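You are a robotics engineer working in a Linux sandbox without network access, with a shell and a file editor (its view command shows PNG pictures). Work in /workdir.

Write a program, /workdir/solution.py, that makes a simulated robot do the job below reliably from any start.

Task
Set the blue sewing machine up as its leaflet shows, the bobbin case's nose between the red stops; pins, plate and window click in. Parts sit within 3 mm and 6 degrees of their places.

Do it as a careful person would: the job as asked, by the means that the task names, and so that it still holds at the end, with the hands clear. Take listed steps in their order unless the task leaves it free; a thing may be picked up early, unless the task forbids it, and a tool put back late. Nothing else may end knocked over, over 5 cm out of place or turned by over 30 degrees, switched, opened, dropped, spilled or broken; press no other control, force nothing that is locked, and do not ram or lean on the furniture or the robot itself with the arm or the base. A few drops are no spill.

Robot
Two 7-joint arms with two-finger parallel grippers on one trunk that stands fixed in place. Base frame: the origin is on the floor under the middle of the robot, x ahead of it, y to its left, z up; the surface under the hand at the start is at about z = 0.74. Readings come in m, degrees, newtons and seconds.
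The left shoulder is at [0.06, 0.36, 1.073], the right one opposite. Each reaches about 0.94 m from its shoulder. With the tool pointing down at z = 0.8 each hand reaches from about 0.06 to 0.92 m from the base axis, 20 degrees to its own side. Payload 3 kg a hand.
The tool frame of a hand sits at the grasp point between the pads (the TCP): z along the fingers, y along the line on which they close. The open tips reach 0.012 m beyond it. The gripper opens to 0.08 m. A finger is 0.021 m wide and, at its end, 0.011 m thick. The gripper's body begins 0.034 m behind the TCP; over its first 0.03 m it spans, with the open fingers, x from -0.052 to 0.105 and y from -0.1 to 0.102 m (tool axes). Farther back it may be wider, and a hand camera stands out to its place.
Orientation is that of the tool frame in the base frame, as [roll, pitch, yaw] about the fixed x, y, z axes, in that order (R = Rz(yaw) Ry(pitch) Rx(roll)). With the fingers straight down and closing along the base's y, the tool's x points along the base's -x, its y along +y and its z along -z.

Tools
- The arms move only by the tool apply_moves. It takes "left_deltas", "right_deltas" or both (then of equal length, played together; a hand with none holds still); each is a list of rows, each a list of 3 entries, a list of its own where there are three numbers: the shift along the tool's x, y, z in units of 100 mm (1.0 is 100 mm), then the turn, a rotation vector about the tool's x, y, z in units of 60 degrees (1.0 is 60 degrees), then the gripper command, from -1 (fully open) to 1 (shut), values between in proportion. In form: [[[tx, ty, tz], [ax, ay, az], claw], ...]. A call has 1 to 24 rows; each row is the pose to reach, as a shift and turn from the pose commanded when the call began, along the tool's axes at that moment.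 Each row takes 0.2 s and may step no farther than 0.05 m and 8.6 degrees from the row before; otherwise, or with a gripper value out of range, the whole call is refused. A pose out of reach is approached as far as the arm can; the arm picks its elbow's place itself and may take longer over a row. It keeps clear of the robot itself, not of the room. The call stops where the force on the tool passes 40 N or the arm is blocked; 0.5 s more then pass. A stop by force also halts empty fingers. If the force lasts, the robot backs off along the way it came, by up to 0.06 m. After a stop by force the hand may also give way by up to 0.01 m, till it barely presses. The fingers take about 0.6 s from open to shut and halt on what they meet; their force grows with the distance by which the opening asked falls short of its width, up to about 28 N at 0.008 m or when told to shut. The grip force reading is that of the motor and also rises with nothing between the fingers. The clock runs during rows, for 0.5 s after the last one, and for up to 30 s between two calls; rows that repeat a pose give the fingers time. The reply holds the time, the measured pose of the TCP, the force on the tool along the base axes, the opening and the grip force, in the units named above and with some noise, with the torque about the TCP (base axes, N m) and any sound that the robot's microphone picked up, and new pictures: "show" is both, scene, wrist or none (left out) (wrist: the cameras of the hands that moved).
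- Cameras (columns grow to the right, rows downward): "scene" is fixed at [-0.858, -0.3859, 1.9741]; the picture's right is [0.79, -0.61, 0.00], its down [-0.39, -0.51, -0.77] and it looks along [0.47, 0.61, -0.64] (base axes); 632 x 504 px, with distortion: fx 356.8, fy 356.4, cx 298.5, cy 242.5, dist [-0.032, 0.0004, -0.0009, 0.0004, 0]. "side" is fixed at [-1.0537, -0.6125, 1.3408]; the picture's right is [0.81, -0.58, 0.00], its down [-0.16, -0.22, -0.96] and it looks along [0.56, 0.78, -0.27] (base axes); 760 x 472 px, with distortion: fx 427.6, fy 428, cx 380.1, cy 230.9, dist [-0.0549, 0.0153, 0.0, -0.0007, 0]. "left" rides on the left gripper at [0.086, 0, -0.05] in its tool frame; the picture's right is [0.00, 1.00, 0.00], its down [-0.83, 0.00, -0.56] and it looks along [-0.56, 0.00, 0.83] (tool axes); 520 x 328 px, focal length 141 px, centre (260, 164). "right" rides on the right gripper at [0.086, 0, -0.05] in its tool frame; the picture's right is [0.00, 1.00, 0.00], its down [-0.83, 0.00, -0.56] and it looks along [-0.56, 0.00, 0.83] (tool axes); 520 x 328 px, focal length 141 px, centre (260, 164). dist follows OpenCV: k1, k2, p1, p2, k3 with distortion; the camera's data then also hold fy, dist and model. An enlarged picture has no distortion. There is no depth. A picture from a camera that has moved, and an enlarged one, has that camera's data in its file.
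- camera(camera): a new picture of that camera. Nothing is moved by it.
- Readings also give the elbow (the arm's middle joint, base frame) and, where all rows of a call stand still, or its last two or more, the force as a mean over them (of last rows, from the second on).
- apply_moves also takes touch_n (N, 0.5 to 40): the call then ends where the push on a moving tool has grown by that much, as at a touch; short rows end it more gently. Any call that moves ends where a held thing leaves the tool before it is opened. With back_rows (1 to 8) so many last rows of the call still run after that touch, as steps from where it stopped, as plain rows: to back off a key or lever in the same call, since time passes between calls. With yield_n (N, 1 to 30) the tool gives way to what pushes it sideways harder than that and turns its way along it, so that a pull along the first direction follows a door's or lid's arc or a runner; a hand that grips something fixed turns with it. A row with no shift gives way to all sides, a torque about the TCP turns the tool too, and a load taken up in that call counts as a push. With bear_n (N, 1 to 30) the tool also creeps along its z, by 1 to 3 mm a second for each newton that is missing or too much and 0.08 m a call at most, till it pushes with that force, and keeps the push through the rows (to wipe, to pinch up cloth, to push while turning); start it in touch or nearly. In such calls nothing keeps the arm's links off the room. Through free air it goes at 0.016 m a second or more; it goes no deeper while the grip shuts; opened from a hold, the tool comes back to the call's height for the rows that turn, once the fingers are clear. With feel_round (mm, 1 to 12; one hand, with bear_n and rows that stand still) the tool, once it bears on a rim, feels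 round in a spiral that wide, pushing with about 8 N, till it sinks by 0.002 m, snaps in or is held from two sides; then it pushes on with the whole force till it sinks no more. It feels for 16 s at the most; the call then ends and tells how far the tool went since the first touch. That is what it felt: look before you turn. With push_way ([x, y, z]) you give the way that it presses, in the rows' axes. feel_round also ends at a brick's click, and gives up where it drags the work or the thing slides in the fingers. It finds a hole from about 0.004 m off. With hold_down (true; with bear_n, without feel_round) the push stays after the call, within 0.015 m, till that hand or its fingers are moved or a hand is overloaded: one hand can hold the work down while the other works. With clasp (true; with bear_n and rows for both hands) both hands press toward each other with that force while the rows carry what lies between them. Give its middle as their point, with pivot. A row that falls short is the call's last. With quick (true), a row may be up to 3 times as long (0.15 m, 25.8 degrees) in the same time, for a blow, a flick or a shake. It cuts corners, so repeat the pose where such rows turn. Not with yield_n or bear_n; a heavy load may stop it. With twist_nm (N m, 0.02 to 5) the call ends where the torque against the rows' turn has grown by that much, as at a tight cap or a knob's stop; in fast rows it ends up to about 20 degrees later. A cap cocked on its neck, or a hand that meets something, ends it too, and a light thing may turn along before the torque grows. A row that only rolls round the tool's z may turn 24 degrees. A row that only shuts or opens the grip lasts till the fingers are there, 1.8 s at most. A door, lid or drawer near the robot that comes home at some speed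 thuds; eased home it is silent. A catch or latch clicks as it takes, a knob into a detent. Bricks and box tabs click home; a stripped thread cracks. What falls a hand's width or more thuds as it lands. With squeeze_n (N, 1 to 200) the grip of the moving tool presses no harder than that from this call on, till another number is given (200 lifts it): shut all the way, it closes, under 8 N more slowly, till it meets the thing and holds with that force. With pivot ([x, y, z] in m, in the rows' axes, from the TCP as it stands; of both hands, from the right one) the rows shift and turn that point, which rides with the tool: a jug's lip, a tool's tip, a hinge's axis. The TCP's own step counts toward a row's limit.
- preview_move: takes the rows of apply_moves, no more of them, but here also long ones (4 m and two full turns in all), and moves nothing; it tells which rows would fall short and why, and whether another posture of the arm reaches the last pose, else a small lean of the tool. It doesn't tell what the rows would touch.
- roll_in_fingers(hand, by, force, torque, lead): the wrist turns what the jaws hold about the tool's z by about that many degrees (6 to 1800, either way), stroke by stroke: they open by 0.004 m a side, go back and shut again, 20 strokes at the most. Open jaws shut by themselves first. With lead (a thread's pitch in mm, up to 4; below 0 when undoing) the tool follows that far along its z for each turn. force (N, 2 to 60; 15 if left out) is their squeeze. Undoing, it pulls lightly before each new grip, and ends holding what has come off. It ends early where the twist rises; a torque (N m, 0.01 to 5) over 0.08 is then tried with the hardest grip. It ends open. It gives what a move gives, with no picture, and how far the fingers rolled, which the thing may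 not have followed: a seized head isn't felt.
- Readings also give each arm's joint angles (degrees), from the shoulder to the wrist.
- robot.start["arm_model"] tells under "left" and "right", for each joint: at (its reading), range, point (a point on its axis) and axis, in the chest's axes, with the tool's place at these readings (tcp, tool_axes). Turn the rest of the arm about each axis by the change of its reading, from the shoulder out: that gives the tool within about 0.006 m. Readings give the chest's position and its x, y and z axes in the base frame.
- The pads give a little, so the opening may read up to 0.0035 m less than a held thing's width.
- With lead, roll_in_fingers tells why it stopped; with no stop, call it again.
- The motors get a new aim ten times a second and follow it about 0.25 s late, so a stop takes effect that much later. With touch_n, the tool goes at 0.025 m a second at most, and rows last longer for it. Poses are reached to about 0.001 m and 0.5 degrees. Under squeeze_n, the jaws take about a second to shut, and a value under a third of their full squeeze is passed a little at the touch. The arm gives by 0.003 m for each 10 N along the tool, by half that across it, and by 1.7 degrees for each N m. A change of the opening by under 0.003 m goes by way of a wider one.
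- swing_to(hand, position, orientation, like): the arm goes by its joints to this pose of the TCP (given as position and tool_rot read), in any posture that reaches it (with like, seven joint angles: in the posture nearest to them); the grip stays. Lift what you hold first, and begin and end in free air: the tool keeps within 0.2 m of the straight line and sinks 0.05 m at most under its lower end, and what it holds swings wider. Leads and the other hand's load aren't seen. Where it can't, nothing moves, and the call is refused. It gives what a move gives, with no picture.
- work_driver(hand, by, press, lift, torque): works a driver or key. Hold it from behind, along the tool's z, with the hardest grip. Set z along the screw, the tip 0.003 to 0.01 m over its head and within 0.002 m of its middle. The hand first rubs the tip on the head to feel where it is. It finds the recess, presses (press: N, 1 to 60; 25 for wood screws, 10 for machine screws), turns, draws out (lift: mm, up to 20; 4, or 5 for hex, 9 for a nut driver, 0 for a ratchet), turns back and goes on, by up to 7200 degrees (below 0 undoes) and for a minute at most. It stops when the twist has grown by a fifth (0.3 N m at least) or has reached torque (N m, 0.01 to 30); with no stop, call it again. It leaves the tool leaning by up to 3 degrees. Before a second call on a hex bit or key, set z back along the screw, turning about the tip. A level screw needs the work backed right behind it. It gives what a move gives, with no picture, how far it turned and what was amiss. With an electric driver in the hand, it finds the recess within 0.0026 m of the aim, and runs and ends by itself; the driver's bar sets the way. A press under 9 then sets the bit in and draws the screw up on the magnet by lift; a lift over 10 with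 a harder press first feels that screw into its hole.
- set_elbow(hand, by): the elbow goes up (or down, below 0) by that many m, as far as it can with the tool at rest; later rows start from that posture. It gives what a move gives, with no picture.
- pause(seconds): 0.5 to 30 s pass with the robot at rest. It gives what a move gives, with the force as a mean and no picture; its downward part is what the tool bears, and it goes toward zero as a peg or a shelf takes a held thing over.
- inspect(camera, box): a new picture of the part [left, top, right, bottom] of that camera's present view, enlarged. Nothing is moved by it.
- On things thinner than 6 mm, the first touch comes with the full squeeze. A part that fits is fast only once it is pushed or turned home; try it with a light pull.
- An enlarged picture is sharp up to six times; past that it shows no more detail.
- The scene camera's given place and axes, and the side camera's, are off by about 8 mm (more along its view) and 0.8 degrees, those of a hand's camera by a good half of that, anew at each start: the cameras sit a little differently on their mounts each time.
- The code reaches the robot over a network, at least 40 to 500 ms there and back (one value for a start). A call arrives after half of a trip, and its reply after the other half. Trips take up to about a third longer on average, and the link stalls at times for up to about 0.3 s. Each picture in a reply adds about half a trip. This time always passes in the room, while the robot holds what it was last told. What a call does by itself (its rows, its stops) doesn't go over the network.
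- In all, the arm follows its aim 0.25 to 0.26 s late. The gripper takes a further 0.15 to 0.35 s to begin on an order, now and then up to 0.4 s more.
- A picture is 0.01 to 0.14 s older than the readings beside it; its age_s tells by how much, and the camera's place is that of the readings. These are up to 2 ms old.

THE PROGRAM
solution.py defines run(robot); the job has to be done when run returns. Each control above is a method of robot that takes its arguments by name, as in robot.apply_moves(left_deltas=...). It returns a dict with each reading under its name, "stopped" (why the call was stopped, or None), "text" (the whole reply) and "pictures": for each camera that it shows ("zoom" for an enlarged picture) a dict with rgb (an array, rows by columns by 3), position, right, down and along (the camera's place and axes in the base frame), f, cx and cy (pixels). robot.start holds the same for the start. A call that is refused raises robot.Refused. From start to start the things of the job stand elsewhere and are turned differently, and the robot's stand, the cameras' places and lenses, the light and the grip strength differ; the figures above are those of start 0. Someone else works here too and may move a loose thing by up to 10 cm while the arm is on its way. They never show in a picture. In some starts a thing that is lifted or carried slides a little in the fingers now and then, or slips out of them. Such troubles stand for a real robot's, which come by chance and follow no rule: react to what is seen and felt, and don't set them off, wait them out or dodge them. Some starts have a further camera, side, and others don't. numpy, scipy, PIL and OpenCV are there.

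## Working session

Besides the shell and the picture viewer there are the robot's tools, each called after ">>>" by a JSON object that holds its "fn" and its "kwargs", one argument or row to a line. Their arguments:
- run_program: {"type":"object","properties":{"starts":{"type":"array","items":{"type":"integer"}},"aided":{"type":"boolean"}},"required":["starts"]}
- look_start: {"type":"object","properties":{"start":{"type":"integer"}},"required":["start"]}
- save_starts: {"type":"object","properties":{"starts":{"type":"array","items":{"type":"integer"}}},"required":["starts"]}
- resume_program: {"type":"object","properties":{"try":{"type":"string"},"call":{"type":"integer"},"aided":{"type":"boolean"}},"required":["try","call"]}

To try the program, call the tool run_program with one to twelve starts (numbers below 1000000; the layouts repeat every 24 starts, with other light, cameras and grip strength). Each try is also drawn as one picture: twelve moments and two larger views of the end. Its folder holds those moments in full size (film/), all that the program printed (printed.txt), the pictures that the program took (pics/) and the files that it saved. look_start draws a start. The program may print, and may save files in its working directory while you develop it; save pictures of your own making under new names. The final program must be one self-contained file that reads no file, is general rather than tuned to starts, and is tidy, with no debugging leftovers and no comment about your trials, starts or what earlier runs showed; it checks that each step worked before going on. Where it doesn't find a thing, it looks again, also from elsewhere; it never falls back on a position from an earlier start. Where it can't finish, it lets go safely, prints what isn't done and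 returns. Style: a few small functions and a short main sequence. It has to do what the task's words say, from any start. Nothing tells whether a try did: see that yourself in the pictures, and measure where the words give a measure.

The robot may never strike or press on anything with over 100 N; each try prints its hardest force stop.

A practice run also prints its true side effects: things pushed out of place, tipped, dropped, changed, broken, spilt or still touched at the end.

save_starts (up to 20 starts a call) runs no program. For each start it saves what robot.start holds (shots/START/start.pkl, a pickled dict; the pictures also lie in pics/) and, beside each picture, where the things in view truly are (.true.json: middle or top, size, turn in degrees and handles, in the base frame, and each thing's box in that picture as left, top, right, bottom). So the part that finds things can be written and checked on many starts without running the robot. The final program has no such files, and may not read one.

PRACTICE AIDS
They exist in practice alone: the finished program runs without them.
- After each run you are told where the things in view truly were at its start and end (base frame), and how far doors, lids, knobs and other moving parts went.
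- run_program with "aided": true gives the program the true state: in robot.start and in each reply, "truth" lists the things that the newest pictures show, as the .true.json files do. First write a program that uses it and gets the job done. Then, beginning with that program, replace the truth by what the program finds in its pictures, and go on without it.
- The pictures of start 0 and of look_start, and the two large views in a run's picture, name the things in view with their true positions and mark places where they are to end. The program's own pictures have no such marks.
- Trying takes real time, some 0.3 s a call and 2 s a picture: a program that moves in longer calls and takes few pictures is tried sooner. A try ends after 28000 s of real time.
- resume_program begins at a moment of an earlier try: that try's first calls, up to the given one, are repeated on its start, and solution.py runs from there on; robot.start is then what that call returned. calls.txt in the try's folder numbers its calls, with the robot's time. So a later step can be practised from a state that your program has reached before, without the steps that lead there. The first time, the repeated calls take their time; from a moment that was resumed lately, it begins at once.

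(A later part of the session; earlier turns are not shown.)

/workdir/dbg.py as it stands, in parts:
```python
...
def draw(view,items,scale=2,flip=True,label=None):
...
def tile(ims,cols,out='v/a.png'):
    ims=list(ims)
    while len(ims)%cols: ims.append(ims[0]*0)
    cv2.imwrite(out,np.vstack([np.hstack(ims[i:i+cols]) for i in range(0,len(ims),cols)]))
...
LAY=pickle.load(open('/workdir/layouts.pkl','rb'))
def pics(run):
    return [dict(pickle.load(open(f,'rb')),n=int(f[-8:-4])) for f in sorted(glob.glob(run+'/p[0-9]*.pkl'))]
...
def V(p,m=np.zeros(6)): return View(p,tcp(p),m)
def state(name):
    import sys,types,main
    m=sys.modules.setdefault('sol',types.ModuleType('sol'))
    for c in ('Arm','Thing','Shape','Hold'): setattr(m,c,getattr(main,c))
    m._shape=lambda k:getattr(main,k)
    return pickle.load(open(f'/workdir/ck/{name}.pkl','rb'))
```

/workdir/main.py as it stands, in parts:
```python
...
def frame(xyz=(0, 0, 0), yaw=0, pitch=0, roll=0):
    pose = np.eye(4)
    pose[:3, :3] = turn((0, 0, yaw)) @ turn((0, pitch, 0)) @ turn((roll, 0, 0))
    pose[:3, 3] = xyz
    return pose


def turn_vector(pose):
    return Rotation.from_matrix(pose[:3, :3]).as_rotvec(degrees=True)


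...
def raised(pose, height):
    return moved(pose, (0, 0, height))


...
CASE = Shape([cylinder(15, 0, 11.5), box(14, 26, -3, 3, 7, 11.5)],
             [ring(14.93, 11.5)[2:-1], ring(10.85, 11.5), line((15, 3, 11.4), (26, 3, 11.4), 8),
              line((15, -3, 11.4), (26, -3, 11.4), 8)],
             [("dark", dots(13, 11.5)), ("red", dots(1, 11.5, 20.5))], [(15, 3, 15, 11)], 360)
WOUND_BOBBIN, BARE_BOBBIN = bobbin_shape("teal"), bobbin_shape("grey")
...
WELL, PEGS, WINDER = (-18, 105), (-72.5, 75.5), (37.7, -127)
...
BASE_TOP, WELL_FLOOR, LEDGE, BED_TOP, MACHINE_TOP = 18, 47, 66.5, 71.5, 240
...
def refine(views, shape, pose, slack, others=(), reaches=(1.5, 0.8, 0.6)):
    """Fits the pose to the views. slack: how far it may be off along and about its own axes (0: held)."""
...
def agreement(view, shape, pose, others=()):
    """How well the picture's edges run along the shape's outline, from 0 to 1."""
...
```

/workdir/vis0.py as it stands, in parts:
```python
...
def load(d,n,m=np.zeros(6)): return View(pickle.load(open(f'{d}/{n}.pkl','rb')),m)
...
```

```bash
cd /workdir && cat src/c_vision.py src/d_arm.py
```

```text
# ---------------------------------------------------------------- vision

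CAMERA = frame((86, 0, -50), 90, 0, -34.25)     # in the tool's axes


class View:
    """A picture from a hand at that pose. mount is the camera's shift and turn from its stated place."""

    def __init__(self, picture, hand, mount):
        self.hand = hand
        self.focal, self.middle = picture["f"], np.array([picture["cx"], picture["cy"]]) - 0.5
        self.rgb = cv2.GaussianBlur(picture["rgb"].astype(np.float32), (0, 0), 0.8)
        self.size = np.array(self.rgb.shape[1::-1])
        self.remount(mount)

    def remount(self, mount):
        self.pose = self.hand @ CAMERA @ moved(np.eye(4), mount[:3], mount[3:])
        self.eye = self.pose[:3, 3]

    def project(self, points):
        seen = (points - self.eye) @ self.pose[:3, :3]
        return self.middle + self.focal * seen[..., :2] / np.maximum(seen[..., 2:], 1)

    def scale(self, point):
        """Pixels per mm at a point."""
        return self.focal / max((point - self.eye) @ self.pose[:3, 2], 20)

    def inside(self, pixels):
        return ((pixels > 2) & (pixels < self.size - 3)).all(-1)

    def read(self, image, points, shifts):
        """The image's value at each of the points after each of the shifts; zero outside the picture."""
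        start, shifts = np.float32((points - self.eye) @ self.pose[:3, :3]), np.float32(shifts @ self.pose[:3, :3])
        zoom = self.focal / np.maximum(start[:, 2] + shifts[:, 2:], 1)
        column, row = (np.clip((start[:, k] + shifts[:, k, None]) * zoom + float(self.middle[k] + 1.5),
                               0, int(self.size[k] + 1)).astype(np.int32) for k in (0, 1))
        return np.pad(image, 1)[row, column]

    def normals(self, points, directions):
        along = unit(self.project(points + 0.1 * directions) - self.project(points))
        return along[..., ::-1] * (1, -1)

    @cached_property
    def colours(self):
        """Masks of the pixels of each colour, taking the greyest part of the picture for white balance."""
        logs = np.log(self.rgb + 6)
        sample = logs[::4, ::4].reshape(-1, 3)
        grey = sample[(np.ptp(sample, axis=1) < 0.25) & (sample[:, 1] > 3.7)]
        r, g, b = np.moveaxis(logs - (np.median(grey, 0) if len(grey) > 50 else 4.7), -1, 0)
        plain = (abs(r - g) < 0.2) & (abs(b - g) < 0.2)
        return {"red": r - g > 0.6, "teal": g - r > 0.2, "yellow": g - b > 0.6, "blue": b - r > 0.17,
                "wood": (r - g > 0.15) & (r - g < 0.6) & (g - b > 0.2), "dark": (g < -0.35) & (r - g < 0.4),
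                "grey": plain & (g > -0.75), "light": plain & (g > -0.25)}

    def grain(self, blur):
        """Direction of the edges as a complex image of doubled angles, near 1 in size on any clear edge."""
        logs = cv2.GaussianBlur(np.log(self.rgb + 12), (0, 0), 0.6 * blur)
        slope = ((cv2.Sobel(logs, -1, 1, 0) + 1j * cv2.Sobel(logs, -1, 0, 1)) ** 2).sum(2)
        return slope / (abs(slope) + 12 * np.median(abs(slope)) + 1e-6)

    def edges_near(self, points, directions, reach):
        """The strongest edge within reach of each point: its pixel, its normal and whether there is one."""
        pixels, normals = self.project(points), self.normals(points, directions)
        span = max(2.0, reach * self.scale(points.mean(0)))
        steps = np.arange(-span - 1, span + 1.01, 0.5)
        across = pixels[:, None] + steps[:, None] * normals[:, None]
        strip = across + np.multiply.outer((-1.5, 0, 1.5), normals[:, None, ::-1] * (1, -1))
        shades = np.log(12 + np.stack([map_coordinates(self.rgb[..., k], [strip[..., 1], strip[..., 0]], order=1,
                                                       mode="nearest").mean(0) for k in range(3)], -1))
        slope = norm(shades[:, 2:] - shades[:, :-2], axis=2)
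        peak = np.clip(slope.argmax(1), 1, slope.shape[1] - 2)
        before, top, after = (slope[np.arange(len(points)), peak + k] for k in (-1, 0, 1))
        offset = steps[peak + 1] + 0.25 * np.clip((before - after) / (before - 2 * top + after - 1e-9), -2, 2)
        found = (top > 0.03) & (top >= before) & (top >= after) & self.inside(pixels)
        return pixels + offset[:, None] * normals, normals, found


def unhidden(points, eye, things):
    """Which of the points no thing hides from the eye."""
    rays = points[:, None] + np.geomspace(1.5, 200, 30)[:, None] * unit(eye - points)[:, None]
    rays = np.where((norm(rays - points[:, None], axis=2) < norm(eye - points, axis=1)[:, None])[..., None], rays, eye)
    return np.all([thing.distance(rays).min(1) > -0.4 for thing in things], axis=0)


def outline(view, shape, pose, others=()):
    """The edges of a shape at that pose that the view shows, in the shape's own axes."""
    x, y, _ = at(inv(pose), view.eye)
    edges = list(shape.edges)
    for (r0, z0, r1, z1), side in product(shape.flanks, (-1, 1)):
        angle = np.arctan2(y, x) + side * np.arccos(min(1, r0 / np.hypot(x, y)))
        out = np.array([np.cos(angle), np.sin(angle)])
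        edges.append(line((*r0 * out, z0), (*r1 * out, z1), int(np.clip(abs(z1 - z0) / 2, 5, 30))))
    edges = np.vstack(edges)
    return edges[unhidden(at(pose, edges[:, :3]), view.eye, [Thing("", shape, pose), *others])]


def search(view, shape, centre, spans, yaws=(0,), step=1.5, count=3, others=()):
    """The best few poses for the shape on a grid of shifts (spans, along the axes of centre) and turns."""
    grid = np.stack(np.meshgrid(*(np.arange(-(s // step), s // step + 1) * step for s in spans)), -1)
    grid = grid.reshape(-1, 3) @ centre[:3, :3].T
    grain = view.grain(max(1.0, 0.6 * step * view.scale(centre[:3, 3])))
    masks = [(view.colours[name], points) for name, points in shape.colours]
    found = np.empty((0, 5))
    for yaw in yaws:
        pose, shifts, tint = centre @ frame(yaw=yaw), grid, np.ones(len(grid))
        for mask, points in masks:
            tint = tint * np.minimum(1, 3 * view.read(mask, at(pose, points), shifts).mean(1))
            shifts, tint = shifts[tint > 0.5], tint[tint > 0.5]
        if len(shifts):
            pose, shifts = moved(pose, np.median(shifts, 0)), shifts - np.median(shifts, 0)
            edges = outline(view, shape, pose, others)
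            for some, keep in ((edges[::5], 3000), (edges, 300)) if len(edges) else ():
                points = at(pose, some[:, :3])
                normals = view.normals(points, some[:, 3:] @ pose[:3, :3].T) @ (1, -1j)
                score = (view.read(grain, points, shifts) @ normals ** 2).real * tint / len(some)
                best = np.argsort(-score)[:keep]
                shifts, tint, score = shifts[best], tint[best], score[best]
            if len(edges):
                found = np.r_[found, np.c_[score, pose[:3, 3] + shifts, np.full(len(score), yaw)]]
    poses = []
    while len(found) and len(poses) < count:
        _, *place, yaw = found[found[:, 0].argmax()]
        poses.append(moved(centre @ frame(yaw=yaw), place - centre[:3, 3]))
        found = found[norm(found[:, 1:4] - place, axis=1) > 4 * step]
    return poses


def match(view, shape, pose, reach, others=()):
    """Ties the shape's outline to the picture's edges. Gives the misfit in mm as a function of the pose."""
    edges = outline(view, shape, pose, others)
    edges = edges[view.inside(view.project(at(pose, edges[:, :3])))]
    if len(edges) < 10:
        return lambda trial: np.full(10, 9.0)
    points = at(pose, edges[:, :3])
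    pixels, normals, found = view.edges_near(points, edges[:, 3:] @ pose[:3, :3].T, reach)
    scale = view.scale(points.mean(0))
    return lambda trial: np.where(found, ((view.project(at(trial, edges[:, :3])) - pixels) * normals).sum(1) / scale, 9)


def refine(views, shape, pose, slack, others=(), reaches=(1.5, 0.8, 0.6)):
    """Fits the pose to the views. slack: how far it may be off along and about its own axes (0: held)."""
    def varied(change):
        change = change * slack
        return pose @ moved(np.eye(4), change[:3], change[3:])

    change = np.zeros(6)
    for reach in reaches:
        misfits = [match(view, shape, varied(change), reach, others) for view in views]
        change = least_squares(lambda c: np.concatenate([m(varied(c)) for m in misfits] + [0.3 * c]), change,
                               loss="cauchy", f_scale=0.2, max_nfev=25).x
    return varied(change)


def agreement(view, shape, pose, others=()):
    """How well the picture's edges run along the shape's outline, from 0 to 1."""
    edges = outline(view, shape, pose, others)
    points = at(pose, edges[:, :3])
    normals = view.normals(points, edges[:, 3:] @ pose[:3, :3].T) @ (1, -1j)
    grain = view.grain(max(1.0, 0.4 * view.scale(pose[:3, 3])))
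    return (view.read(grain, points, np.zeros((1, 3)))[0] @ normals ** 2).real / max(len(edges), 15)


def fit_mount(views, shape, pose):
    """The camera mount and the shape's pose that best explain all views, and the typical misfit."""
    matches = []
    for view in views:
        for guess in search(view, shape, pose, (14, 14, 0), count=1):
            guess = refine([view], shape, guess, (9, 9, 9, 0, 0, 3))
            if agreement(view, shape, guess) > 0.6:
                matches.append((view, match(view, shape, guess, 0.6)))
    if len(matches) < 4:
        raise Trouble("the machine shows in too few pictures")

    def misfit(x):
        for view, _ in matches:
            view.remount(x[:6])
        return np.concatenate([m(moved(pose, x[6:9], (0, 0, x[9]))) for _, m in matches] + [x[:6] / (8, 8, 8, 1, 1, 1)])

    x = np.zeros(10)
    for scale in (2, 0.2):
        x = least_squares(misfit, x, loss="cauchy", f_scale=scale).x
    return x[:6], moved(pose, x[6:9], (0, 0, x[9])), np.median(abs(misfit(x)))


# ---------------------------------------------------------------- an arm

BODY_POINTS = skin(BODY)
REACH = 712                                         # from the shoulder to the wrist


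class Arm:
    def __init__(self, robot, side, things):
        self.robot, self.side, self.things = robot, side, things
        self.sign = 1 if side == "left" else -1
        self.shoulder = 1000 * np.add(robot.start["arm_model"][side]["point"][0], robot.start["chest position"])
        self.focal, self.mount = robot.start["pictures"][side]["f"], np.zeros(6)
        self.held, self.grip = None, None           # the thing in the fingers and its pose in the tool's axes
        self.note(robot.start)
        self.opening = 80

    def note(self, reply):
        roll, pitch, yaw = reply[self.side + "_tool_rot"]
        self.pose = frame(1000 * np.array(reply[self.side + "_position"]), yaw, pitch, roll)
        self.width = 1000 * reply[self.side + "_gripper_width"]
        self.force = np.array(reply.get(self.side + "_mean force", reply[self.side + "_force"]))
        if self.held:
            self.held.pose = self.pose @ self.grip

    def rows(self, poses):
        steps = [inv(self.pose) @ pose for pose in poses]
        claw = float(np.clip(1 - self.opening / 40, -1, 1))
        return {self.side + "_deltas": [[(s[:3, 3] / 100).tolist(), (turn_vector(s) / 60).tolist(), claw] for s in steps]}

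    def play(self, poses, **options):
        """Runs through the poses. Gives why it stopped, or None."""
        for first in range(0, len(poses), 24):
            reply = self.robot.apply_moves(**self.rows(poses[first:first + 24]), show="none", **options)
            self.note(reply)
            if reply["stopped"] or "out of reach" in reply["text"] and norm((self.pose - poses[first:first + 24][-1])[:3, 3]) > 3:
                return reply["stopped"] or "out of reach"

    def split(self, pose):
        """An orientation as the lean of the fingers and a yaw within the range of the last joint."""
        axis = np.cross((0, 0, -1), pose[:3, 2])
        lean = unit(axis) * np.degrees(np.arccos(np.clip(-pose[2, 2], -1, 1)))
        least = -225 if self.sign > 0 else -135
        return np.r_[lean, (heading(moved(pose, 0, -lean) @ tool(0)) - least) % 360 + least]

    def between(self, waypoints, step=35, angle=7.5):
        """Poses along straight lines through the waypoints, without the first."""
        poses = []
        for start, end in zip(waypoints, waypoints[1:]):
            a, b = np.r_[start[:3, 3], self.split(start)], np.r_[end[:3, 3], self.split(end)]
            count = int(max(norm((b - a)[:3]) / step, 1.1 * norm((b - a)[3:]) / angle)) + 1
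            poses += [moved(tool(x[:3], x[6]), 0, x[3:6]) for x in np.linspace(a, b, count + 1)[1:]]
        return poses

    def go(self, *waypoints, step=35):
        poses = self.between([self.pose, *waypoints], step)
        stopped = self.play(poses + poses[-1:])
        if stopped:
            raise Trouble(f"the {self.side} hand was stopped: {stopped}")

    def settle(self, goal, within=0.35, tries=4):
        """Comes to the goal closely: a dying wiggle frees the joints from their friction."""
        for _ in range(tries):
            if norm((self.pose - goal)[:3, 3]) < within:
                return
            sizes = np.linspace(1, 0, 9) * (-1) ** np.arange(9)
            self.play([moved(goal, s * np.array([1.3, 1.3, 0.6]), s * np.full(3, 0.4)) for s in sizes])

    def touch(self, goal, force, step=1.0):
        """Moves slowly toward the goal. Tells whether it met that force on the way."""
        return self.play(self.between([self.pose, goal], step), touch_n=force) is not None

    def set_opening(self, opening, squeeze=200):
        self.opening = opening
        self.play([self.pose] * 2, squeeze_n=squeeze)

    def wrist(self, pose):
        hub = at(pose, (0, 0, -207))
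        back = self.shoulder - hub
        return hub, hub + 88 * unit(back - pose[:3, 2] * (back @ pose[:3, 2]))

    def spare_reach(self, pose):
        """How far the arm is from being stretched, or from the end of its wrist's joints."""
        wrist = self.wrist(pose)[1] - self.shoulder
        length, level = norm(wrist), norm(wrist[:2])
        if length > REACH:
            return REACH - length
        slope = np.degrees(np.arctan2(-wrist[2], level) + np.arccos((length ** 2 + 47600) / (786 * length))) + 12
        forward = np.degrees(np.arctan2(pose[:2, 2] @ wrist[:2] / level, -pose[2, 2]))
        spin = self.sign * (self.split(pose)[3] - np.degrees(np.arctan2(wrist[1], wrist[0])))
        return min(REACH - length, 3 * (120 - slope - forward), 2 * (108 - spin), 2 * (spin + 198))

    def clearance(self, pose, opening=None, ignore=(), load=None):
        """The least distance of hand, forearm and load (a thing and its grip) from everything else."""
        held, grip = load or (self.held, self.grip)
        tips = fingers(self.width if opening is None else opening)
        points = at(pose, np.vstack([BODY_POINTS, tips] + ([at(grip, skin(held.shape.solids))] if held else [])))
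        hub, wrist = self.wrist(pose)
        joints = [hub, wrist] + [wrist + d * unit(self.shoulder - wrist + (0, 0, 120)) for d in (40, 80, 120, 160)]
        table = self.things[0].pose[2, 3]
        least = points[:len(BODY_POINTS), 2].min() - table
        points, radii = np.vstack([points, joints]), np.r_[np.zeros(len(points)), np.full(len(joints), 54)]
        for thing in self.things:
            if thing.pose is not None and thing is not held and thing not in ignore:
                if thing.distance(pose[:3, 3]) < 330:
                    least = min(least, (thing.distance(points) - radii).min())
        return least

    def routes(self, goal):
        """Ways to the goal, the shortest first: straight, or up, across and down, nearer to the robot if need be."""
        table, routes = self.things[0].pose[2, 3], [[goal]]
        for height, back in product((60, 120, 200, 300, 380, 440), (0, 70, 150)):
            ends = [raised(pose, max(0, table + height - pose[2, 3])) for pose in (self.pose, goal)]
            drawn = [moved(pose, back * unit((self.shoulder - pose[:3, 3]) * (1, 1, 0))) for pose in ends]
            routes.append([ends[0], *drawn, ends[1], goal] if back else [*ends, goal])
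            if back:
                routes.append([*drawn, goal])
        return sorted(routes, key=lambda r: norm(np.diff([p[:3, 3] for p in [self.pose, *r]], axis=0), axis=1).sum())

    def travel(self, goal, then=()):
        """Goes to the goal by a clear way, if there is one and the arm can go on to the later poses."""
        ends = [(pose[:3, 3], self.clearance(pose)) for pose in (self.pose, goal)]

        def is_clear(pose):
            need = min([25] + [gap - 2 + 0.1 * norm(pose[:3, 3] - end) for end, gap in ends])
            return self.spare_reach(pose) > -8 and self.clearance(pose) > need

        previews = 0
        for route in self.routes(goal) if ends[1][1] > 0 else ():
            if all(is_clear(pose) for pose in self.between([self.pose, *route], 20, 12)):
                rows = self.between([self.pose, *route, *then], 400, 45)
                if "short" not in self.robot.preview_move(**self.rows(rows[:24]))["text"]:
                    self.go(*[b for a, b in zip([self.pose] + route, route) if abs(a - b).max() > 1e-6] or [goal])
                    return True
                previews += 1
                if previews == 3:
                    break
        return False

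    def look(self, point, radius):
        """An enlarged picture of what lies within radius of the point."""
        x, y, depth = at(inv(self.pose @ CAMERA), point) - self.mount[:3]
        scale = self.focal / max(depth, 20)
        middle, half = (260, 164) + scale * np.array([x, y]), max(scale * radius, 20)
        half = np.minimum(np.array([520 / 328, 1]) * half, (260, 164))
        middle = np.clip(middle, half, (520, 328) - half)
        window = [int(round(v)) for v in (*middle - half, *middle + half)]
        return View(self.robot.inspect(camera=self.side, box=window)["pictures"]["zoom"], self.pose, self.mount)


def viewpoint(point, away, yaw, tilt, lean):
    """The hand's pose from which its camera sees the point that far away and lean degrees off its axis."""
    pose = tool((0, 0, 0), yaw, tilt)
    return moved(pose, point - at(pose @ CAMERA @ frame(roll=-lean), (0, 0, away)))
```

```bash
cd /workdir && cat src/e_find.py src/f_handle.py devlog.py d1.py d2.py dbg.py
```

```text
# ---------------------------------------------------------------- finding things

# Viewpoints as (distance, yaw, tilt, lean).
HOLE_VIEWS = [(250, 0, -10, -15), (220, 50, -10, -25), (250, 80, 10, 0), (160, 20, 25, -30), (135, 10, 0, 12),
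              (220, -40, 0, -5), (300, 0, 30, 0)]
FELT_VIEWS = [(330, 0, 20, 0), (260, -40, 0, -5), (280, -75, -10, -25), (170, -20, 0, -20), (300, 0, -20, 0),
              (250, 50, -10, -25), (280, 80, 10, 0), (170, 30, 10, -32)]


def park(arm):
    arm.travel(tool(arm.shoulder * (0, 1, 0) + (420, 60 * arm.sign, arm.things[0].pose[2, 3] + 380)))


def find_machine(arm):
    """The machine's rough pose, from the hand's whole picture."""
    for shift in ((0, 0, 0), (-60, 0, 60), (0, 100, 0), (0, -200, 0)):
        arm.go(moved(arm.pose, shift))
        view = View(arm.robot.camera(camera=arm.side)["pictures"][arm.side], arm.pose, arm.mount)
        for pose in search(view, MACHINE, frame((700, -200, 740)), (200, 250, 0), range(-20, 21, 5), 5, 1):
            return refine([view], MACHINE, pose, (10, 10, 0, 0, 0, 5), reaches=(6, 4, 3))
    raise Trouble("the machine was not found")


def calibrate(arm, shape, pose, point, radius, viewpoints):
    """Looks at a shape from many sides, to learn both its pose and the camera's mount."""
    target = at(pose, point)
    views = [arm.look(target, radius) for away, yaw, tilt, lean in viewpoints
             if arm.travel(viewpoint(target, away, yaw, tilt, lean))]
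    arm.mount, pose, misfit = fit_mount(views, shape, pose)
    print(arm.side, len(views), arm.mount.round(2), pose[:3, 3].round(2), round(heading(pose), 2), misfit)
    return pose


def overview(arm, point, radius):
    """A picture of the table around the point, from as nearly above as the arm can get."""
    x, y, _ = point - arm.shoulder
    for tilt, lean in ((-10, -10), (0, -10), (0, 0), (10, 0), (20, 0)):
        if arm.travel(viewpoint(point, 370, np.degrees(np.arctan2(y, x)) / 2, tilt, lean)):
            return arm.look(point, radius)


def is_taken(place, thing, things):
    """Whether another thing is known to stand at that place."""
    return any(other.distance(np.r_[place[:2], other.pose[2, 3] + 2]) < 3 for other in things
               if other is not thing and other.pose is not None and other.shape not in (TRAY, UNKNOWN))


def spot(sights, thing, things, span):
    """The pose of the thing within span of the point of one of the sights (a view and a point), or None."""
    shape, best = thing.shape, (0.6, None)
    step = 1.5 if shape.radius < 30 else 2.5
    yaws = np.arange(0, shape.period or 1, np.degrees(2 * step / max(shape.radius, 25)))
    for (view, point), level in product(sights, shape.levels):
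        centre = frame((*point[:2], things[0].pose[2, 3] + level))
        for pose in search(view, shape, centre, (span, span, 0), yaws, step, 4):
            if not is_taken(pose[:3, 3], thing, things):
                pose = refine([view], shape, pose, (3, 3, 0, 0, 0, 5 * bool(shape.period)), reaches=(1.3 * step, 1, 0.8))
                best = max(best, (agreement(view, shape, pose) + level / 100, pose), key=lambda item: item[0])
    thing.score = best[0]
    return best[1]


def survey(arm, wanted):
    """Looks the table over and notes the places of the wanted things."""
    machine = arm.things[0]
    sights = []
    for x, y in ((-75, 230), (95, 230), (95, 490), (-75, 490)):
        point = at(machine.pose, (x, y, 0))
        sights.append((overview(arm, point, 125), point))
    return [sight for sight in sights if sight[0]]


# ---------------------------------------------------------------- picking up

def room(arm, hand, hold, thing):
    """How well the arm can come down to that pose, with open fingers round the thing; under 0 if it can't."""
    reach = min(arm.spare_reach(hand), arm.spare_reach(raised(hand, 30)) + 8)
    if reach < 0:
        return reach
    gap = min(arm.clearance(raised(hand, up), hold.width + 2 * hold.gap, [thing]) for up in (0, 25, 60))
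    return min(gap, 12) * min(1, reach / 40) if gap > 0 else gap


def grips(arm, thing, pose, hold):
    """The room for each usable (yaw, tilt) of the hand on the thing at that pose."""
    rooms = {way: room(arm, pose @ inv(hold.grip(*way)), hold, thing) for way in product(hold.yaws, hold.tilts)}
    return {way: value for way, value in rooms.items() if value > 0}


def measure(arm, thing, span=10, slack=(3, 3, 0, 0, 0, 5)):
    """Finds the thing near its noted pose in a close picture. Tells whether it is there."""
    shape = thing.shape
    view = arm.look(at(thing.pose, (0, 0, shape.height / 2)), max(shape.radius, shape.height / 2) + span)
    yaws = (-6, -3, 0, 3, 6) if shape.period else (0,)
    for pose in search(view, shape, thing.pose, (span, span, 0), yaws, 1, 1):
        pose = refine([view], shape, pose, np.multiply(slack, (1, 1, 1, 1, 1, bool(shape.period))))
        print("measure", thing.name, pose[:3, 3], pose[:3, 3] - thing.pose[:3, 3], round(heading(pose), 1), round(agreement(view, shape, pose), 2))
        if agreement(view, shape, pose) > 0.5:
            thing.pose = pose
            return True
    return False


def grasp(arm, thing, hold, way, squeeze=200):
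    grip = hold.grip(*way)
    arm.opening = hold.width + 2 * hold.gap
    if not arm.travel(raised(thing.pose @ inv(grip), 50), [thing.pose @ inv(grip)]):
        raise Trouble("no way")
    measure(arm, thing)
    hand = thing.pose @ inv(grip)
    arm.go(raised(hand, thing.shape.height - hold.height + 8))
    if arm.touch(hand, 4, 3):
        print("touched", (arm.pose - hand)[:3, 3], arm.force)
    arm.settle(hand, 0.7, 1)
    print("at grasp", (arm.pose - hand)[:3, 3])
    arm.set_opening(0, squeeze)
    print("width", arm.width, "force", arm.force)
    taken = inv(arm.pose) @ thing.pose
    taken[1, 3] = grip[1, 3]
    arm.held, arm.grip = thing, taken
    arm.go(raised(arm.pose, 40))


import pickle as _pk
np.set_printoptions(suppress=True, linewidth=170, precision=2)
class Spy:
    "logs every picture with its readings"
    def __init__(s, r): s.r, s.n, s.start, s.Refused, s.last = r, 0, r.start, r.Refused, r.start
    def __getattr__(s, name):
        def call(**kw):
            rep = getattr(s.r, name)(**kw); s.n += 1
            if 'left_position' in rep: s.last = rep
            for k, p in rep.get('pictures', {}).items():
                _pk.dump(dict(p, cam=kw.get('camera', k), rep={a: b for a, b in s.last.items() if a != 'pictures'}), open(f'p{s.n:04d}.pkl', 'wb'))
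            note = ' / '.join(l for l in rep['text'].split('\n') if not l.startswith(('clock', 'left_', 'right_', 'chest', 'left joints', 'right joints')))
            if name not in ('inspect', 'camera') and note and not (name == 'preview_move' and 'short' not in note): print(f'   [{s.n}] {name}: {note[:260]}')
            return rep
        return call
def dump(name, robot, *state):
    left, right = state[:2]
    left.robot = right.robot = None
    _pk.dump(state, open(f"/workdir/ck/{name}.pkl", "wb"))
    left.robot = right.robot = robot
    print("checkpoint", name, robot.n)
def restore(name, robot):
    state = _pk.load(open(f"/workdir/ck/{name}.pkl", "rb"))
    for arm in state[:2]: arm.robot = robot; arm.note(robot.start)
    return state
def prepare(robot):
    machine = Thing("machine", MACHINE)
    things = [machine]
    left, right = Arm(robot, "left", things), Arm(robot, "right", things)
    machine.pose = find_machine(right)
    leaflet, unknown = Thing("leaflet", LEAFLET, machine.pose), Thing("unknown", UNKNOWN, machine.pose)
    things += [leaflet, unknown]
    park(left)
    machine.pose = calibrate(right, MACHINE_HOLES, machine.pose, (52, -20, MACHINE_TOP), 45, HOLE_VIEWS)
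    park(right)
    sights = survey(left, ())
    felt = spot(sights, Thing("", FELT), things, 160)
    calibrate(left, FELT, felt, (0, 0, 4), 30, FELT_VIEWS)
    for view, _ in sights: view.remount(left.mount)
    things.remove(unknown)
    for name, shape in [('felt',FELT),('felt2',FELT),('plate',PLATE),('cone',CONE),('attachment',ATTACHMENT),('block',PIN_BLOCK),('case',CASE),('spool',SPOOL),('window',WINDOW),('wound',WOUND_BOBBIN),('hook',HOOK),('bare',BARE_BOBBIN),('holder',HOLDER)]:
        t = Thing(name, shape); things.append(t); t.pose = spot(sights, t, things, 160)
        print(name, t.pose[:3, 3], round(heading(t.pose)), round(t.score, 2))
    d = {t.name: t for t in things}
    p = d['plate'].pose
    things.append(Thing('tray', TRAY, frame(p[:3, 3] - (0, 0, 13) - 90 * p[:3, 1] * np.sign(p[1, 1]), heading(p))))
    for k, y in enumerate((27.5, -27.5)): things.append(Thing(f'pin{k}', PIN, d['block'].pose @ frame((0, y, 6))))
    return left, right, {t.name: t for t in things}
import sys as _sys, types as _types
_m = _sys.modules.setdefault('sol', _types.ModuleType('sol'))
for _c in (Arm, Thing, Shape, Hold): _c.__module__ = 'sol'; setattr(_m, _c.__name__, _c)
SHAPES = {k: v for k, v in globals().items() if isinstance(v, Shape)}
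Shape.__reduce__ = lambda s: (_shape, ([k for k, v in SHAPES.items() if v is s][0],))
def _shape(k): return SHAPES[k]
_shape.__module__ = 'sol'; _m._shape = _shape
def take(arm, thing, hold, prefer=0):
    g = grips(arm, thing, thing.pose, hold)
    way = max(g, key=lambda w: g[w] - abs((w[0] + heading(thing.pose) - prefer + 180) % 360 - 180) / 100)
    print('way', way, g[way])
    grasp(arm, thing, hold, way)
    arm.grip = arm.grip @ frame(yaw=way[0])
    return way
def drop(arm, thing, seat, hover, entry, low, opening, off=(0, 0, 0)):
    hand = moved(seat @ inv(arm.grip), off)
    hand[:3, :3] = tool(0, round(arm.split(hand)[3]), 27)[:3, :3]
    print('travel', arm.travel(raised(hand, hover)))
    arm.look(at(thing.pose, (0, 0, 5)), max(24, thing.shape.radius + 6))
    arm.touch(raised(hand, entry), 3, 4); arm.settle(raised(hand, entry))
    print('entry', (arm.pose - hand)[:3, 3])
    print('touch', arm.touch(raised(hand, low), 3), (arm.pose - hand)[:3, 3], arm.force)
    arm.set_opening(opening)
    print('opened', arm.width, arm.force, (arm.pose - hand)[:3, 3])
    arm.held = None; thing.pose = seat; thing.seated = True
    arm.go(raised(arm.pose, 40), step=15)
def peek(arm, thing):
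    back = arm.pose
    arm.travel(viewpoint(thing.pose[:3, 3], 220, 0, 10, -25))
    p = thing.pose; measure(arm, thing, 6); thing.pose = p
def feel(arm, point, opening, force=3):
    arm.opening = opening
    hand = tool(point, 0, 27) @ frame((-10.5, 0, -12))
    arm.travel(raised(hand, 30)); arm.touch(raised(hand, 6), 3, 4)
    print('feel', arm.touch(raised(hand, -4), force), (arm.pose - hand)[:3, 3], arm.force)
    arm.go(raised(arm.pose, 30))
def run(robot):
    robot = Spy(robot)
    left, right, T = restore('s0_survey', robot)
    M = T['machine'].pose
    seat = M @ frame((*WELL, WELL_FLOOR))
    take(left, T['hook'], Hold(42, 6.5, (27,), gap=4))
    drop(left, T['hook'], seat, 36, 18, 9.5, 45)
    peek(left, T['hook'])
    feel(left, at(seat, (0, 0, 11)), 8)
    dump('s0_hook', robot, left, right, T)
    take(left, T['case'], Hold(30, 7.5, (27,), (0,), gap=4))
    drop(left, T['case'], raised(seat, 3), 33, 12, -1, 35)
    peek(left, T['case'])
    feel(left, at(seat, (0, 0, 14.5)), 8)
    dump('s0_case', robot, left, right, T)
    take(left, T['wound'], Hold(20.4, 7, (27,), gap=5))
    drop(left, T['wound'], raised(seat, 5), 31, 13, -1, 26)
    peek(left, T['wound'])
    feel(left, at(seat, (0, 0, 16.7)), 2)
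    dump('s0_wound', robot, left, right, T)
"dev helpers"
import pickle,cv2,numpy as np
from main import *
def metre_mount(f):
    m=np.load(f); return np.r_[m[:3]*1000,np.degrees(m[3:])]
def draw(view,items,scale=2,flip=True,label=None):
    im=np.clip(view.rgb,0,255).astype(np.uint8)[...,::-1]
    im=cv2.resize(im,None,fx=scale,fy=scale,interpolation=cv2.INTER_CUBIC)
    for shape,pose in items:
        e=outline(view,shape,pose)
        for u,v in (view.project(at(pose,e[:,:3]))+.5)*scale-.5:
            if abs(u)<1e4 and abs(v)<1e4: cv2.circle(im,(int(u*16),int(v*16)),12,(0,255,0),-1,cv2.LINE_AA,4)
    if flip: im=im[::-1,::-1].copy()
    if label: cv2.putText(im,label,(3,14),0,.5,(0,255,255),1)
    return im
def tile(ims,cols,out='v/a.png'):
    ims=list(ims)
    while len(ims)%cols: ims.append(ims[0]*0)
    cv2.imwrite(out,np.vstack([np.hstack(ims[i:i+cols]) for i in range(0,len(ims),cols)]))
def load_pic(run,n):
    import json,glob
    f=glob.glob(f'{run}/pics/{n:03d}_*.json')[0]
    d=json.load(open(f)); d['rgb']=cv2.imread(f[:-5]+'.png')[...,::-1]
    return d
import glob
np.set_printoptions(suppress=True,linewidth=170,precision=2)
LAY=pickle.load(open('/workdir/layouts.pkl','rb'))
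def pics(run):
    return [dict(pickle.load(open(f,'rb')),n=int(f[-8:-4])) for f in sorted(glob.glob(run+'/p[0-9]*.pkl'))]
def tcp(p):
    k=p['cam']; r,pp,y=p['rep'][k+'_tool_rot']; return frame(1000*np.array(p['rep'][k+'_position']),y,pp,r)
def V(p,m=np.zeros(6)): return View(p,tcp(p),m)
def state(name):
    import sys,types,main
    m=sys.modules.setdefault('sol',types.ModuleType('sol'))
    for c in ('Arm','Thing','Shape','Hold'): setattr(m,c,getattr(main,c))
    m._shape=lambda k:getattr(main,k)
    return pickle.load(open(f'/workdir/ck/{name}.pkl','rb'))
```

```bash
cd /workdir && cat runs/015_start0/printed.txt | cut -c1-260; ls runs/015_start0 runs/015_start0/film; python3 - <<'E'
from dbg import *
P=pics('runs/015_start0')
print([(p['n'],p['rgb'].shape) for p in P])
ims=[cv2.resize(p['rgb'][::-1,::-1,::-1],(520,328)) for p in P]
tile(ims,3)
E
```

```text
way (0, 27) 12
measure hook [563.68  67.8  740.22] [ 0.52 -0.19  0.  ] 0.0 0.82
at grasp [-0.18 -0.8   0.46]
width 41.2 force [ 0.07  0.14 -0.04]
travel True
entry [-0.19  0.21 18.  ]
touch False [0.31 0.01 9.7 ] [-0.6 -1.  -1. ]
opened 45.1 [ 0.29 -0.06 -0.25] [ 0.31 -0.09  9.9 ]
measure hook [640.01 -95.03 787.22] [ 0.05 -0.12  0.  ] -0.0 0.36
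   [21] apply_moves: stopped in row 11 (left hand): the force on the tool changed by as much as was asked; the commanded pose now lies on the row's line, as far along as the tool got
feel True [ 0.63  0.11 -1.68] [-0.8  0.1 -0.2]
checkpoint s0_hook 22
way (0, 27) 12
measure case [569.56 176.07 740.22] [0.14 0.65 0.  ] -106.6 0.97
at grasp [-0.29  0.43 -0.64]
width 28.8 force [0.01 0.04 0.05]
travel True
entry [ 0.07 -0.45 12.2 ]
   [39] apply_moves: stopped in row 13 (left hand): the force on the tool changed by as much as was asked; the commanded pose now lies on the row's line, as far along as the tool got
touch True [ 0.17 -0.65  3.  ] [-0.5 -0.3  0.1]
opened 35.1 [-0.01 -0.15  0.25] [ 0.17 -0.65  3.  ]
measure case [641.68 -95.7  790.22] [ 1.72 -0.79  0.  ] -2.0 0.82
   [46] apply_moves: stopped in row 8 (left hand): the force on the tool changed by as much as was asked; the commanded pose now lies on the row's line, as far along as the tool got
feel True [ 0.13 -0.49  0.22] [0.4 0.4 0.9]
checkpoint s0_case 47
way (30, 27) 12
measure wound [560.98 227.83 740.22] [ 0.43 -0.    0.  ] 0.0 0.98
at grasp [-0.29  0.02 -0.44]
width 19.400000000000002 force [-0.1   0.08  0.  ]
travel True
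entry [-0.07  0.01 13.1 ]
   [61] apply_moves: stopped in row 6 (left hand): the force on the tool changed by as much as was asked; the commanded pose now lies on the row's line, as far along as the tool got
touch True [ 0.03 -0.09 10.1 ] [ 0.3 -0.3  1.7]
opened 26.3 [-0.01  0.    0.33] [ 0.03 -0.09 10.1 ]
measure wound [639.7  -95.91 792.22] [-0.26 -0.99  0.  ] -0.0 0.37
   [67] apply_moves: stopped in row 7 (left hand): the force on the tool changed by as much as was asked; the commanded pose now lies on the row's line, as far along as the tool got
   [68] apply_moves: stopped in row 4 (left hand): the force on the tool changed by as much as was asked; the commanded pose now lies on the row's line, as far along as the tool got
feel True [-0.07 -0.19  8.32] [-0.2  0.1  0.9]
checkpoint s0_wound 69
runs/015_start0:
calls.txt
film
film.png
p0003.pkl
p0011.pkl
p0017.pkl
p0025.pkl
p0033.pkl
p0042.pkl
p0050.pkl
p0057.pkl
p0064.pkl
pics
printed.txt
solution.py

runs/015_start0/film:
00_60s.png
01_65s.png
02_76s.png
03_82s.png
04_90s.png
05_102s.png
06_110s.png
07_124s.png
08_133s.png
09_140s.png
10_158s.png
11_165s.png
[(3, (328, 520, 3)), (11, (328, 520, 3)), (17, (328, 520, 3)), (25, (328, 520, 3)), (33, (328, 520, 3)), (42, (328, 520, 3)), (50, (328, 520, 3)), (57, (328, 520, 3)), (64, (328, 520, 3))]
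```

View /workdir/v/a.png

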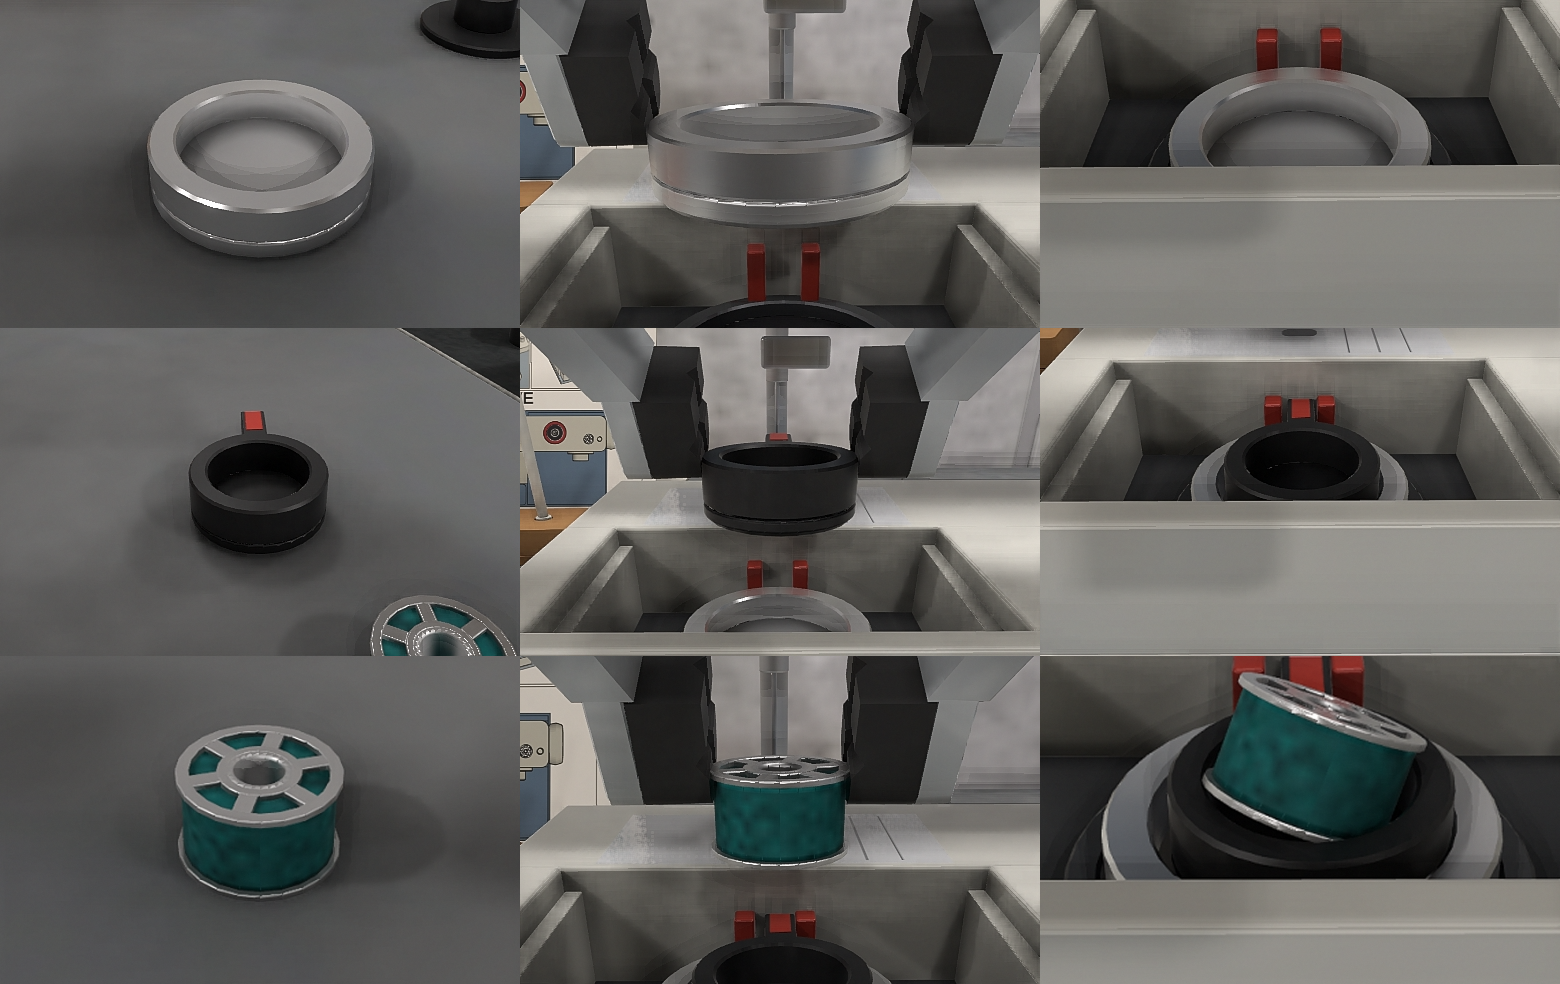

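```bash
cd /workdir && python3 - <<'E'
from dbg import *
P={p['n']:p for p in pics('runs/015_start0')}
left,right,T=state('s0_wound')
M=T['machine'].pose; seat=M@frame((*WELL,WELL_FLOOR)); print(seat[:3,3])
v=V(P[57],left.mount)
g=v.hand@left.grip
print('assumed',g[:3,3], turn_vector(g))
ims=[]
for sl in ((3,3,0,0,0,0),(3,3,3,0,0,0),(3,3,3,5,5,0)):
    q=refine([v],WOUND_BOBBIN,g,np.array(sl)); print(sl,q[:3,3]-g[:3,3],turn_vector(q),agreement(v,WOUND_BOBBIN,q))
ims.append(draw(v,[(WOUND_BOBBIN,g)],1.5))
v=V(P[42],left.mount)
for sl in ((3,3,0,0,0,5),(3,3,3,0,0,5)):
  for z in (3,4):
    q=refine([v],CASE,raised(seat,z),np.array(sl),[T['machine']]); print(sl,q[:3,3]-seat[:3,3],turn_vector(q),agreement(v,CASE,q,[T['machine']]))
ims.append(draw(v,[(CASE,q)],1.5))
tile(ims,2)
E
```

```text
[639.96 -94.91 787.22]
assumed [640.79 -95.7  823.23] [-0.27 -0.3  -0.14]
(3, 3, 0, 0, 0, 0) [-2.82 -0.4  -0.01] [-0.27 -0.3  -0.14] 0.29623545642930005
(3, 3, 3, 0, 0, 0) [ 1.08  0.1  -0.83] [-0.27 -0.3  -0.14] 0.4396358936517661
(3, 3, 3, 5, 5, 0) [ 3.61  0.37 -1.04] [ 2.82 -0.17 -0.13] 0.43776862310186365
(3, 3, 0, 0, 0, 5) [ 1.71 -0.76  3.  ] [0.   0.   3.12] 0.816533284503583
(3, 3, 0, 0, 0, 5) [ 0.12 -0.77  4.  ] [ 0.    0.   -2.09] 0.8239728210720262
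(3, 3, 3, 0, 0, 5) [ 0.48 -0.75  3.77] [0.   0.   3.12] 0.8288999088416523
(3, 3, 3, 0, 0, 5) [ 0.48 -0.77  3.76] [ 0.    0.   -2.08] 0.8223308015463577
```

View /workdir/v/a.png

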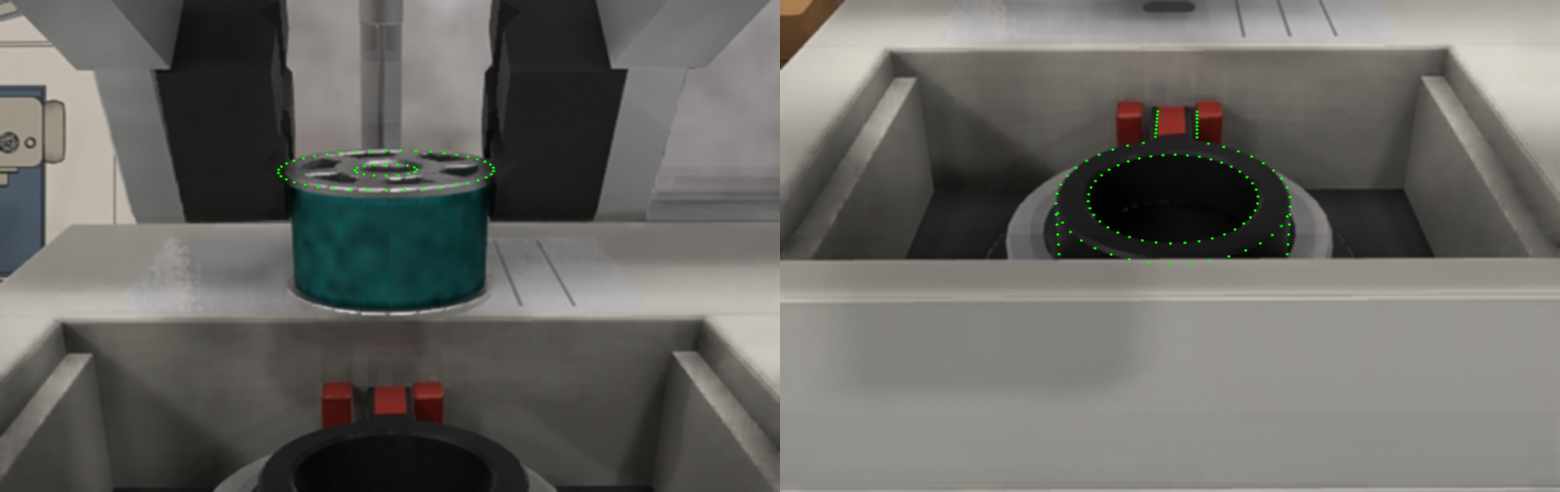

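```bash
cd /workdir && python3 - <<'E'
from dbg import *
print(type(LAY), list(LAY[0].items())[:30] if isinstance(LAY[0],dict) else LAY[0])
s=pickle.load(open('shots/0/start.pkl','rb'))
print(s['arm_model']['right'])
E
```

```text
<class 'dict'> (array([ 0.66, -0.2 ]), [{'name': 'rotary hook', 'centre': [0.564, 0.068, 0.746], 'size': [0.042, 0.042, 0.011], 'yaw': -2.0, 'tilt': 0, 'foot_top_z': [0.74, 0.751], 'box': [151, 113, 172, 131]}, {'name': 'bobbin case', 'centre': [0.568, 0.171, 0.746], 'size': [0.03, 0.041, 0.012], 'yaw': 163.0, 'tilt': 0, 'foot_top_z': [0.74, 0.752], 'box': [194, 117, 212, 130]}, {'name': 'wound bobbin', 'centre': [0.561, 0.228, 0.746], 'size': [0.02, 0.02, 0.012], 'yaw': -105.0, 'tilt': 0, 'foot_top_z': [0.74, 0.752], 'box': [221, 116, 231, 125]}, {'name': 'bare bobbin', 'centre': [0.564, 0.324, 0.746], 'size': [0.02, 0.02, 0.012], 'yaw': -115.0, 'tilt': 0, 'foot_top_z': [0.74, 0.752], 'box': [261, 117, 269, 126]}, {'name': 'flat-bed attachment', 'centre': [0.812, 0.263, 0.766], 'size': [0.156, 0.042, 0.052], 'yaw': 92.0, 'tilt': 0, 'foot_top_z': [0.74, 0.792], 'box': [220, 187, 270, 209]}, {'name': 'spool felt', 'centre': [0.69, 0.18, 0.755], 'size': [0.046, 0.046, 0.004], 'yaw': -90.0, 'tilt': 0, 'foot_top_z': [0.753, 0.757], 'box': [207, 159, 223, 172]}, {'name': 'spool felt', 'centre': [0.69, 0.11, 0.755], 'size': [0.046, 0.046, 0.004], 'yaw': -90.0, 'tilt': 0, 'foot_top_z': [0.753, 0.757], 'box': [183, 159, 200, 172]}, {'name': 'sewing cone', 'centre': [0.804, 0.398, 0.788], 'size': [0.04, 0.038, 0.095], 'yaw': 13.0, 'tilt': 0, 'foot_top_z': [0.74, 0.835], 'box': [280, 186, 295, 216]}, {'name': 'thread spool', 'centre': [0.712, 0.015, 0.768], 'size': [0.029, 0.029, 0.056], 'yaw': 77.0, 'tilt': 0, 'foot_top_z': [0.74, 0.796], 'box': [148,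 165, 170, 185]}, {'name': 'spool holder', 'centre': [0.63, 0.004, 0.746], 'size': [0.034, 0.034, 0.013], 'yaw': -112.0, 'tilt': 0, 'foot_top_z': [0.74, 0.753], 'box': [142, 140, 156, 151]}, {'name': 'hook plate', 'centre': [0.69, 0.315, 0.755], 'size': [0.082, 0.053, 0.005], 'yaw': -90.0, 'tilt': 0, 'foot_top_z': [0.753, 0.758], 'box': [247, 157, 276, 173]}, {'name': 'bobbin window', 'centre': [0.69, 0.235, 0.758], 'size': [0.034, 0.034, 0.01], 'yaw': -90.0, 'tilt': 0, 'foot_top_z': [0.753, 0.763], 'box': [228, 160, 240, 170]}, {'name': 'spool pin', 'centre': [0.837, 0.102, 0.793], 'size': [0.009, 0.009, 0.094], 'yaw': -86.0, 'tilt': 0, 'foot_top_z': [0.746, 0.84]}, {'name': 'spool pin', 'centre': [0.84, 0.047, 0.793], 'size': [0.009, 0.009, 0.094], 'yaw': -86.0, 'tilt': 0, 'foot_top_z': [0.746, 0.84]}])
{'at': [12.12, 4.69, 4.74, 109.58, -0.42, 65.74, 17.02], 'range': [[-164.0, 164.0], [-99.0, 99.0], [-164.0, 164.0], [6.0, 174.0], [-164.0, 164.0], [-33.0, 179.0], [-209.0, 119.0]], 'point': [[0.06, -0.36, 0.0], [0.06, -0.36, 0.0], [0.0852, -0.3546, 0.3149], [0.1639, -0.3307, 0.3082], [0.5313, -0.2189, 0.2257], [0.5313, -0.2189, 0.2257], [0.6154, -0.1931, 0.1187]], 'axis': [[0.0, 0.0, 1.0], [-0.2099, 0.9777, 0.0], [0.0799, 0.0172, 0.9967], [-0.2898, 0.9571, 0.0068], [0.8718, 0.2669, -0.4108], [-0.2927, 0.9562, 0.0], [0.0, 0.0, -1.0]], 'slides': [False, False, False, False, False, False, False], 'tcp': [0.6154, -0.1931, 0.0187], 'tool_axes': [[-1.0, 0.0, 0.0], [0.0, 1.0, 0.0], [0.0, 0.0, -1.0]]}
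```

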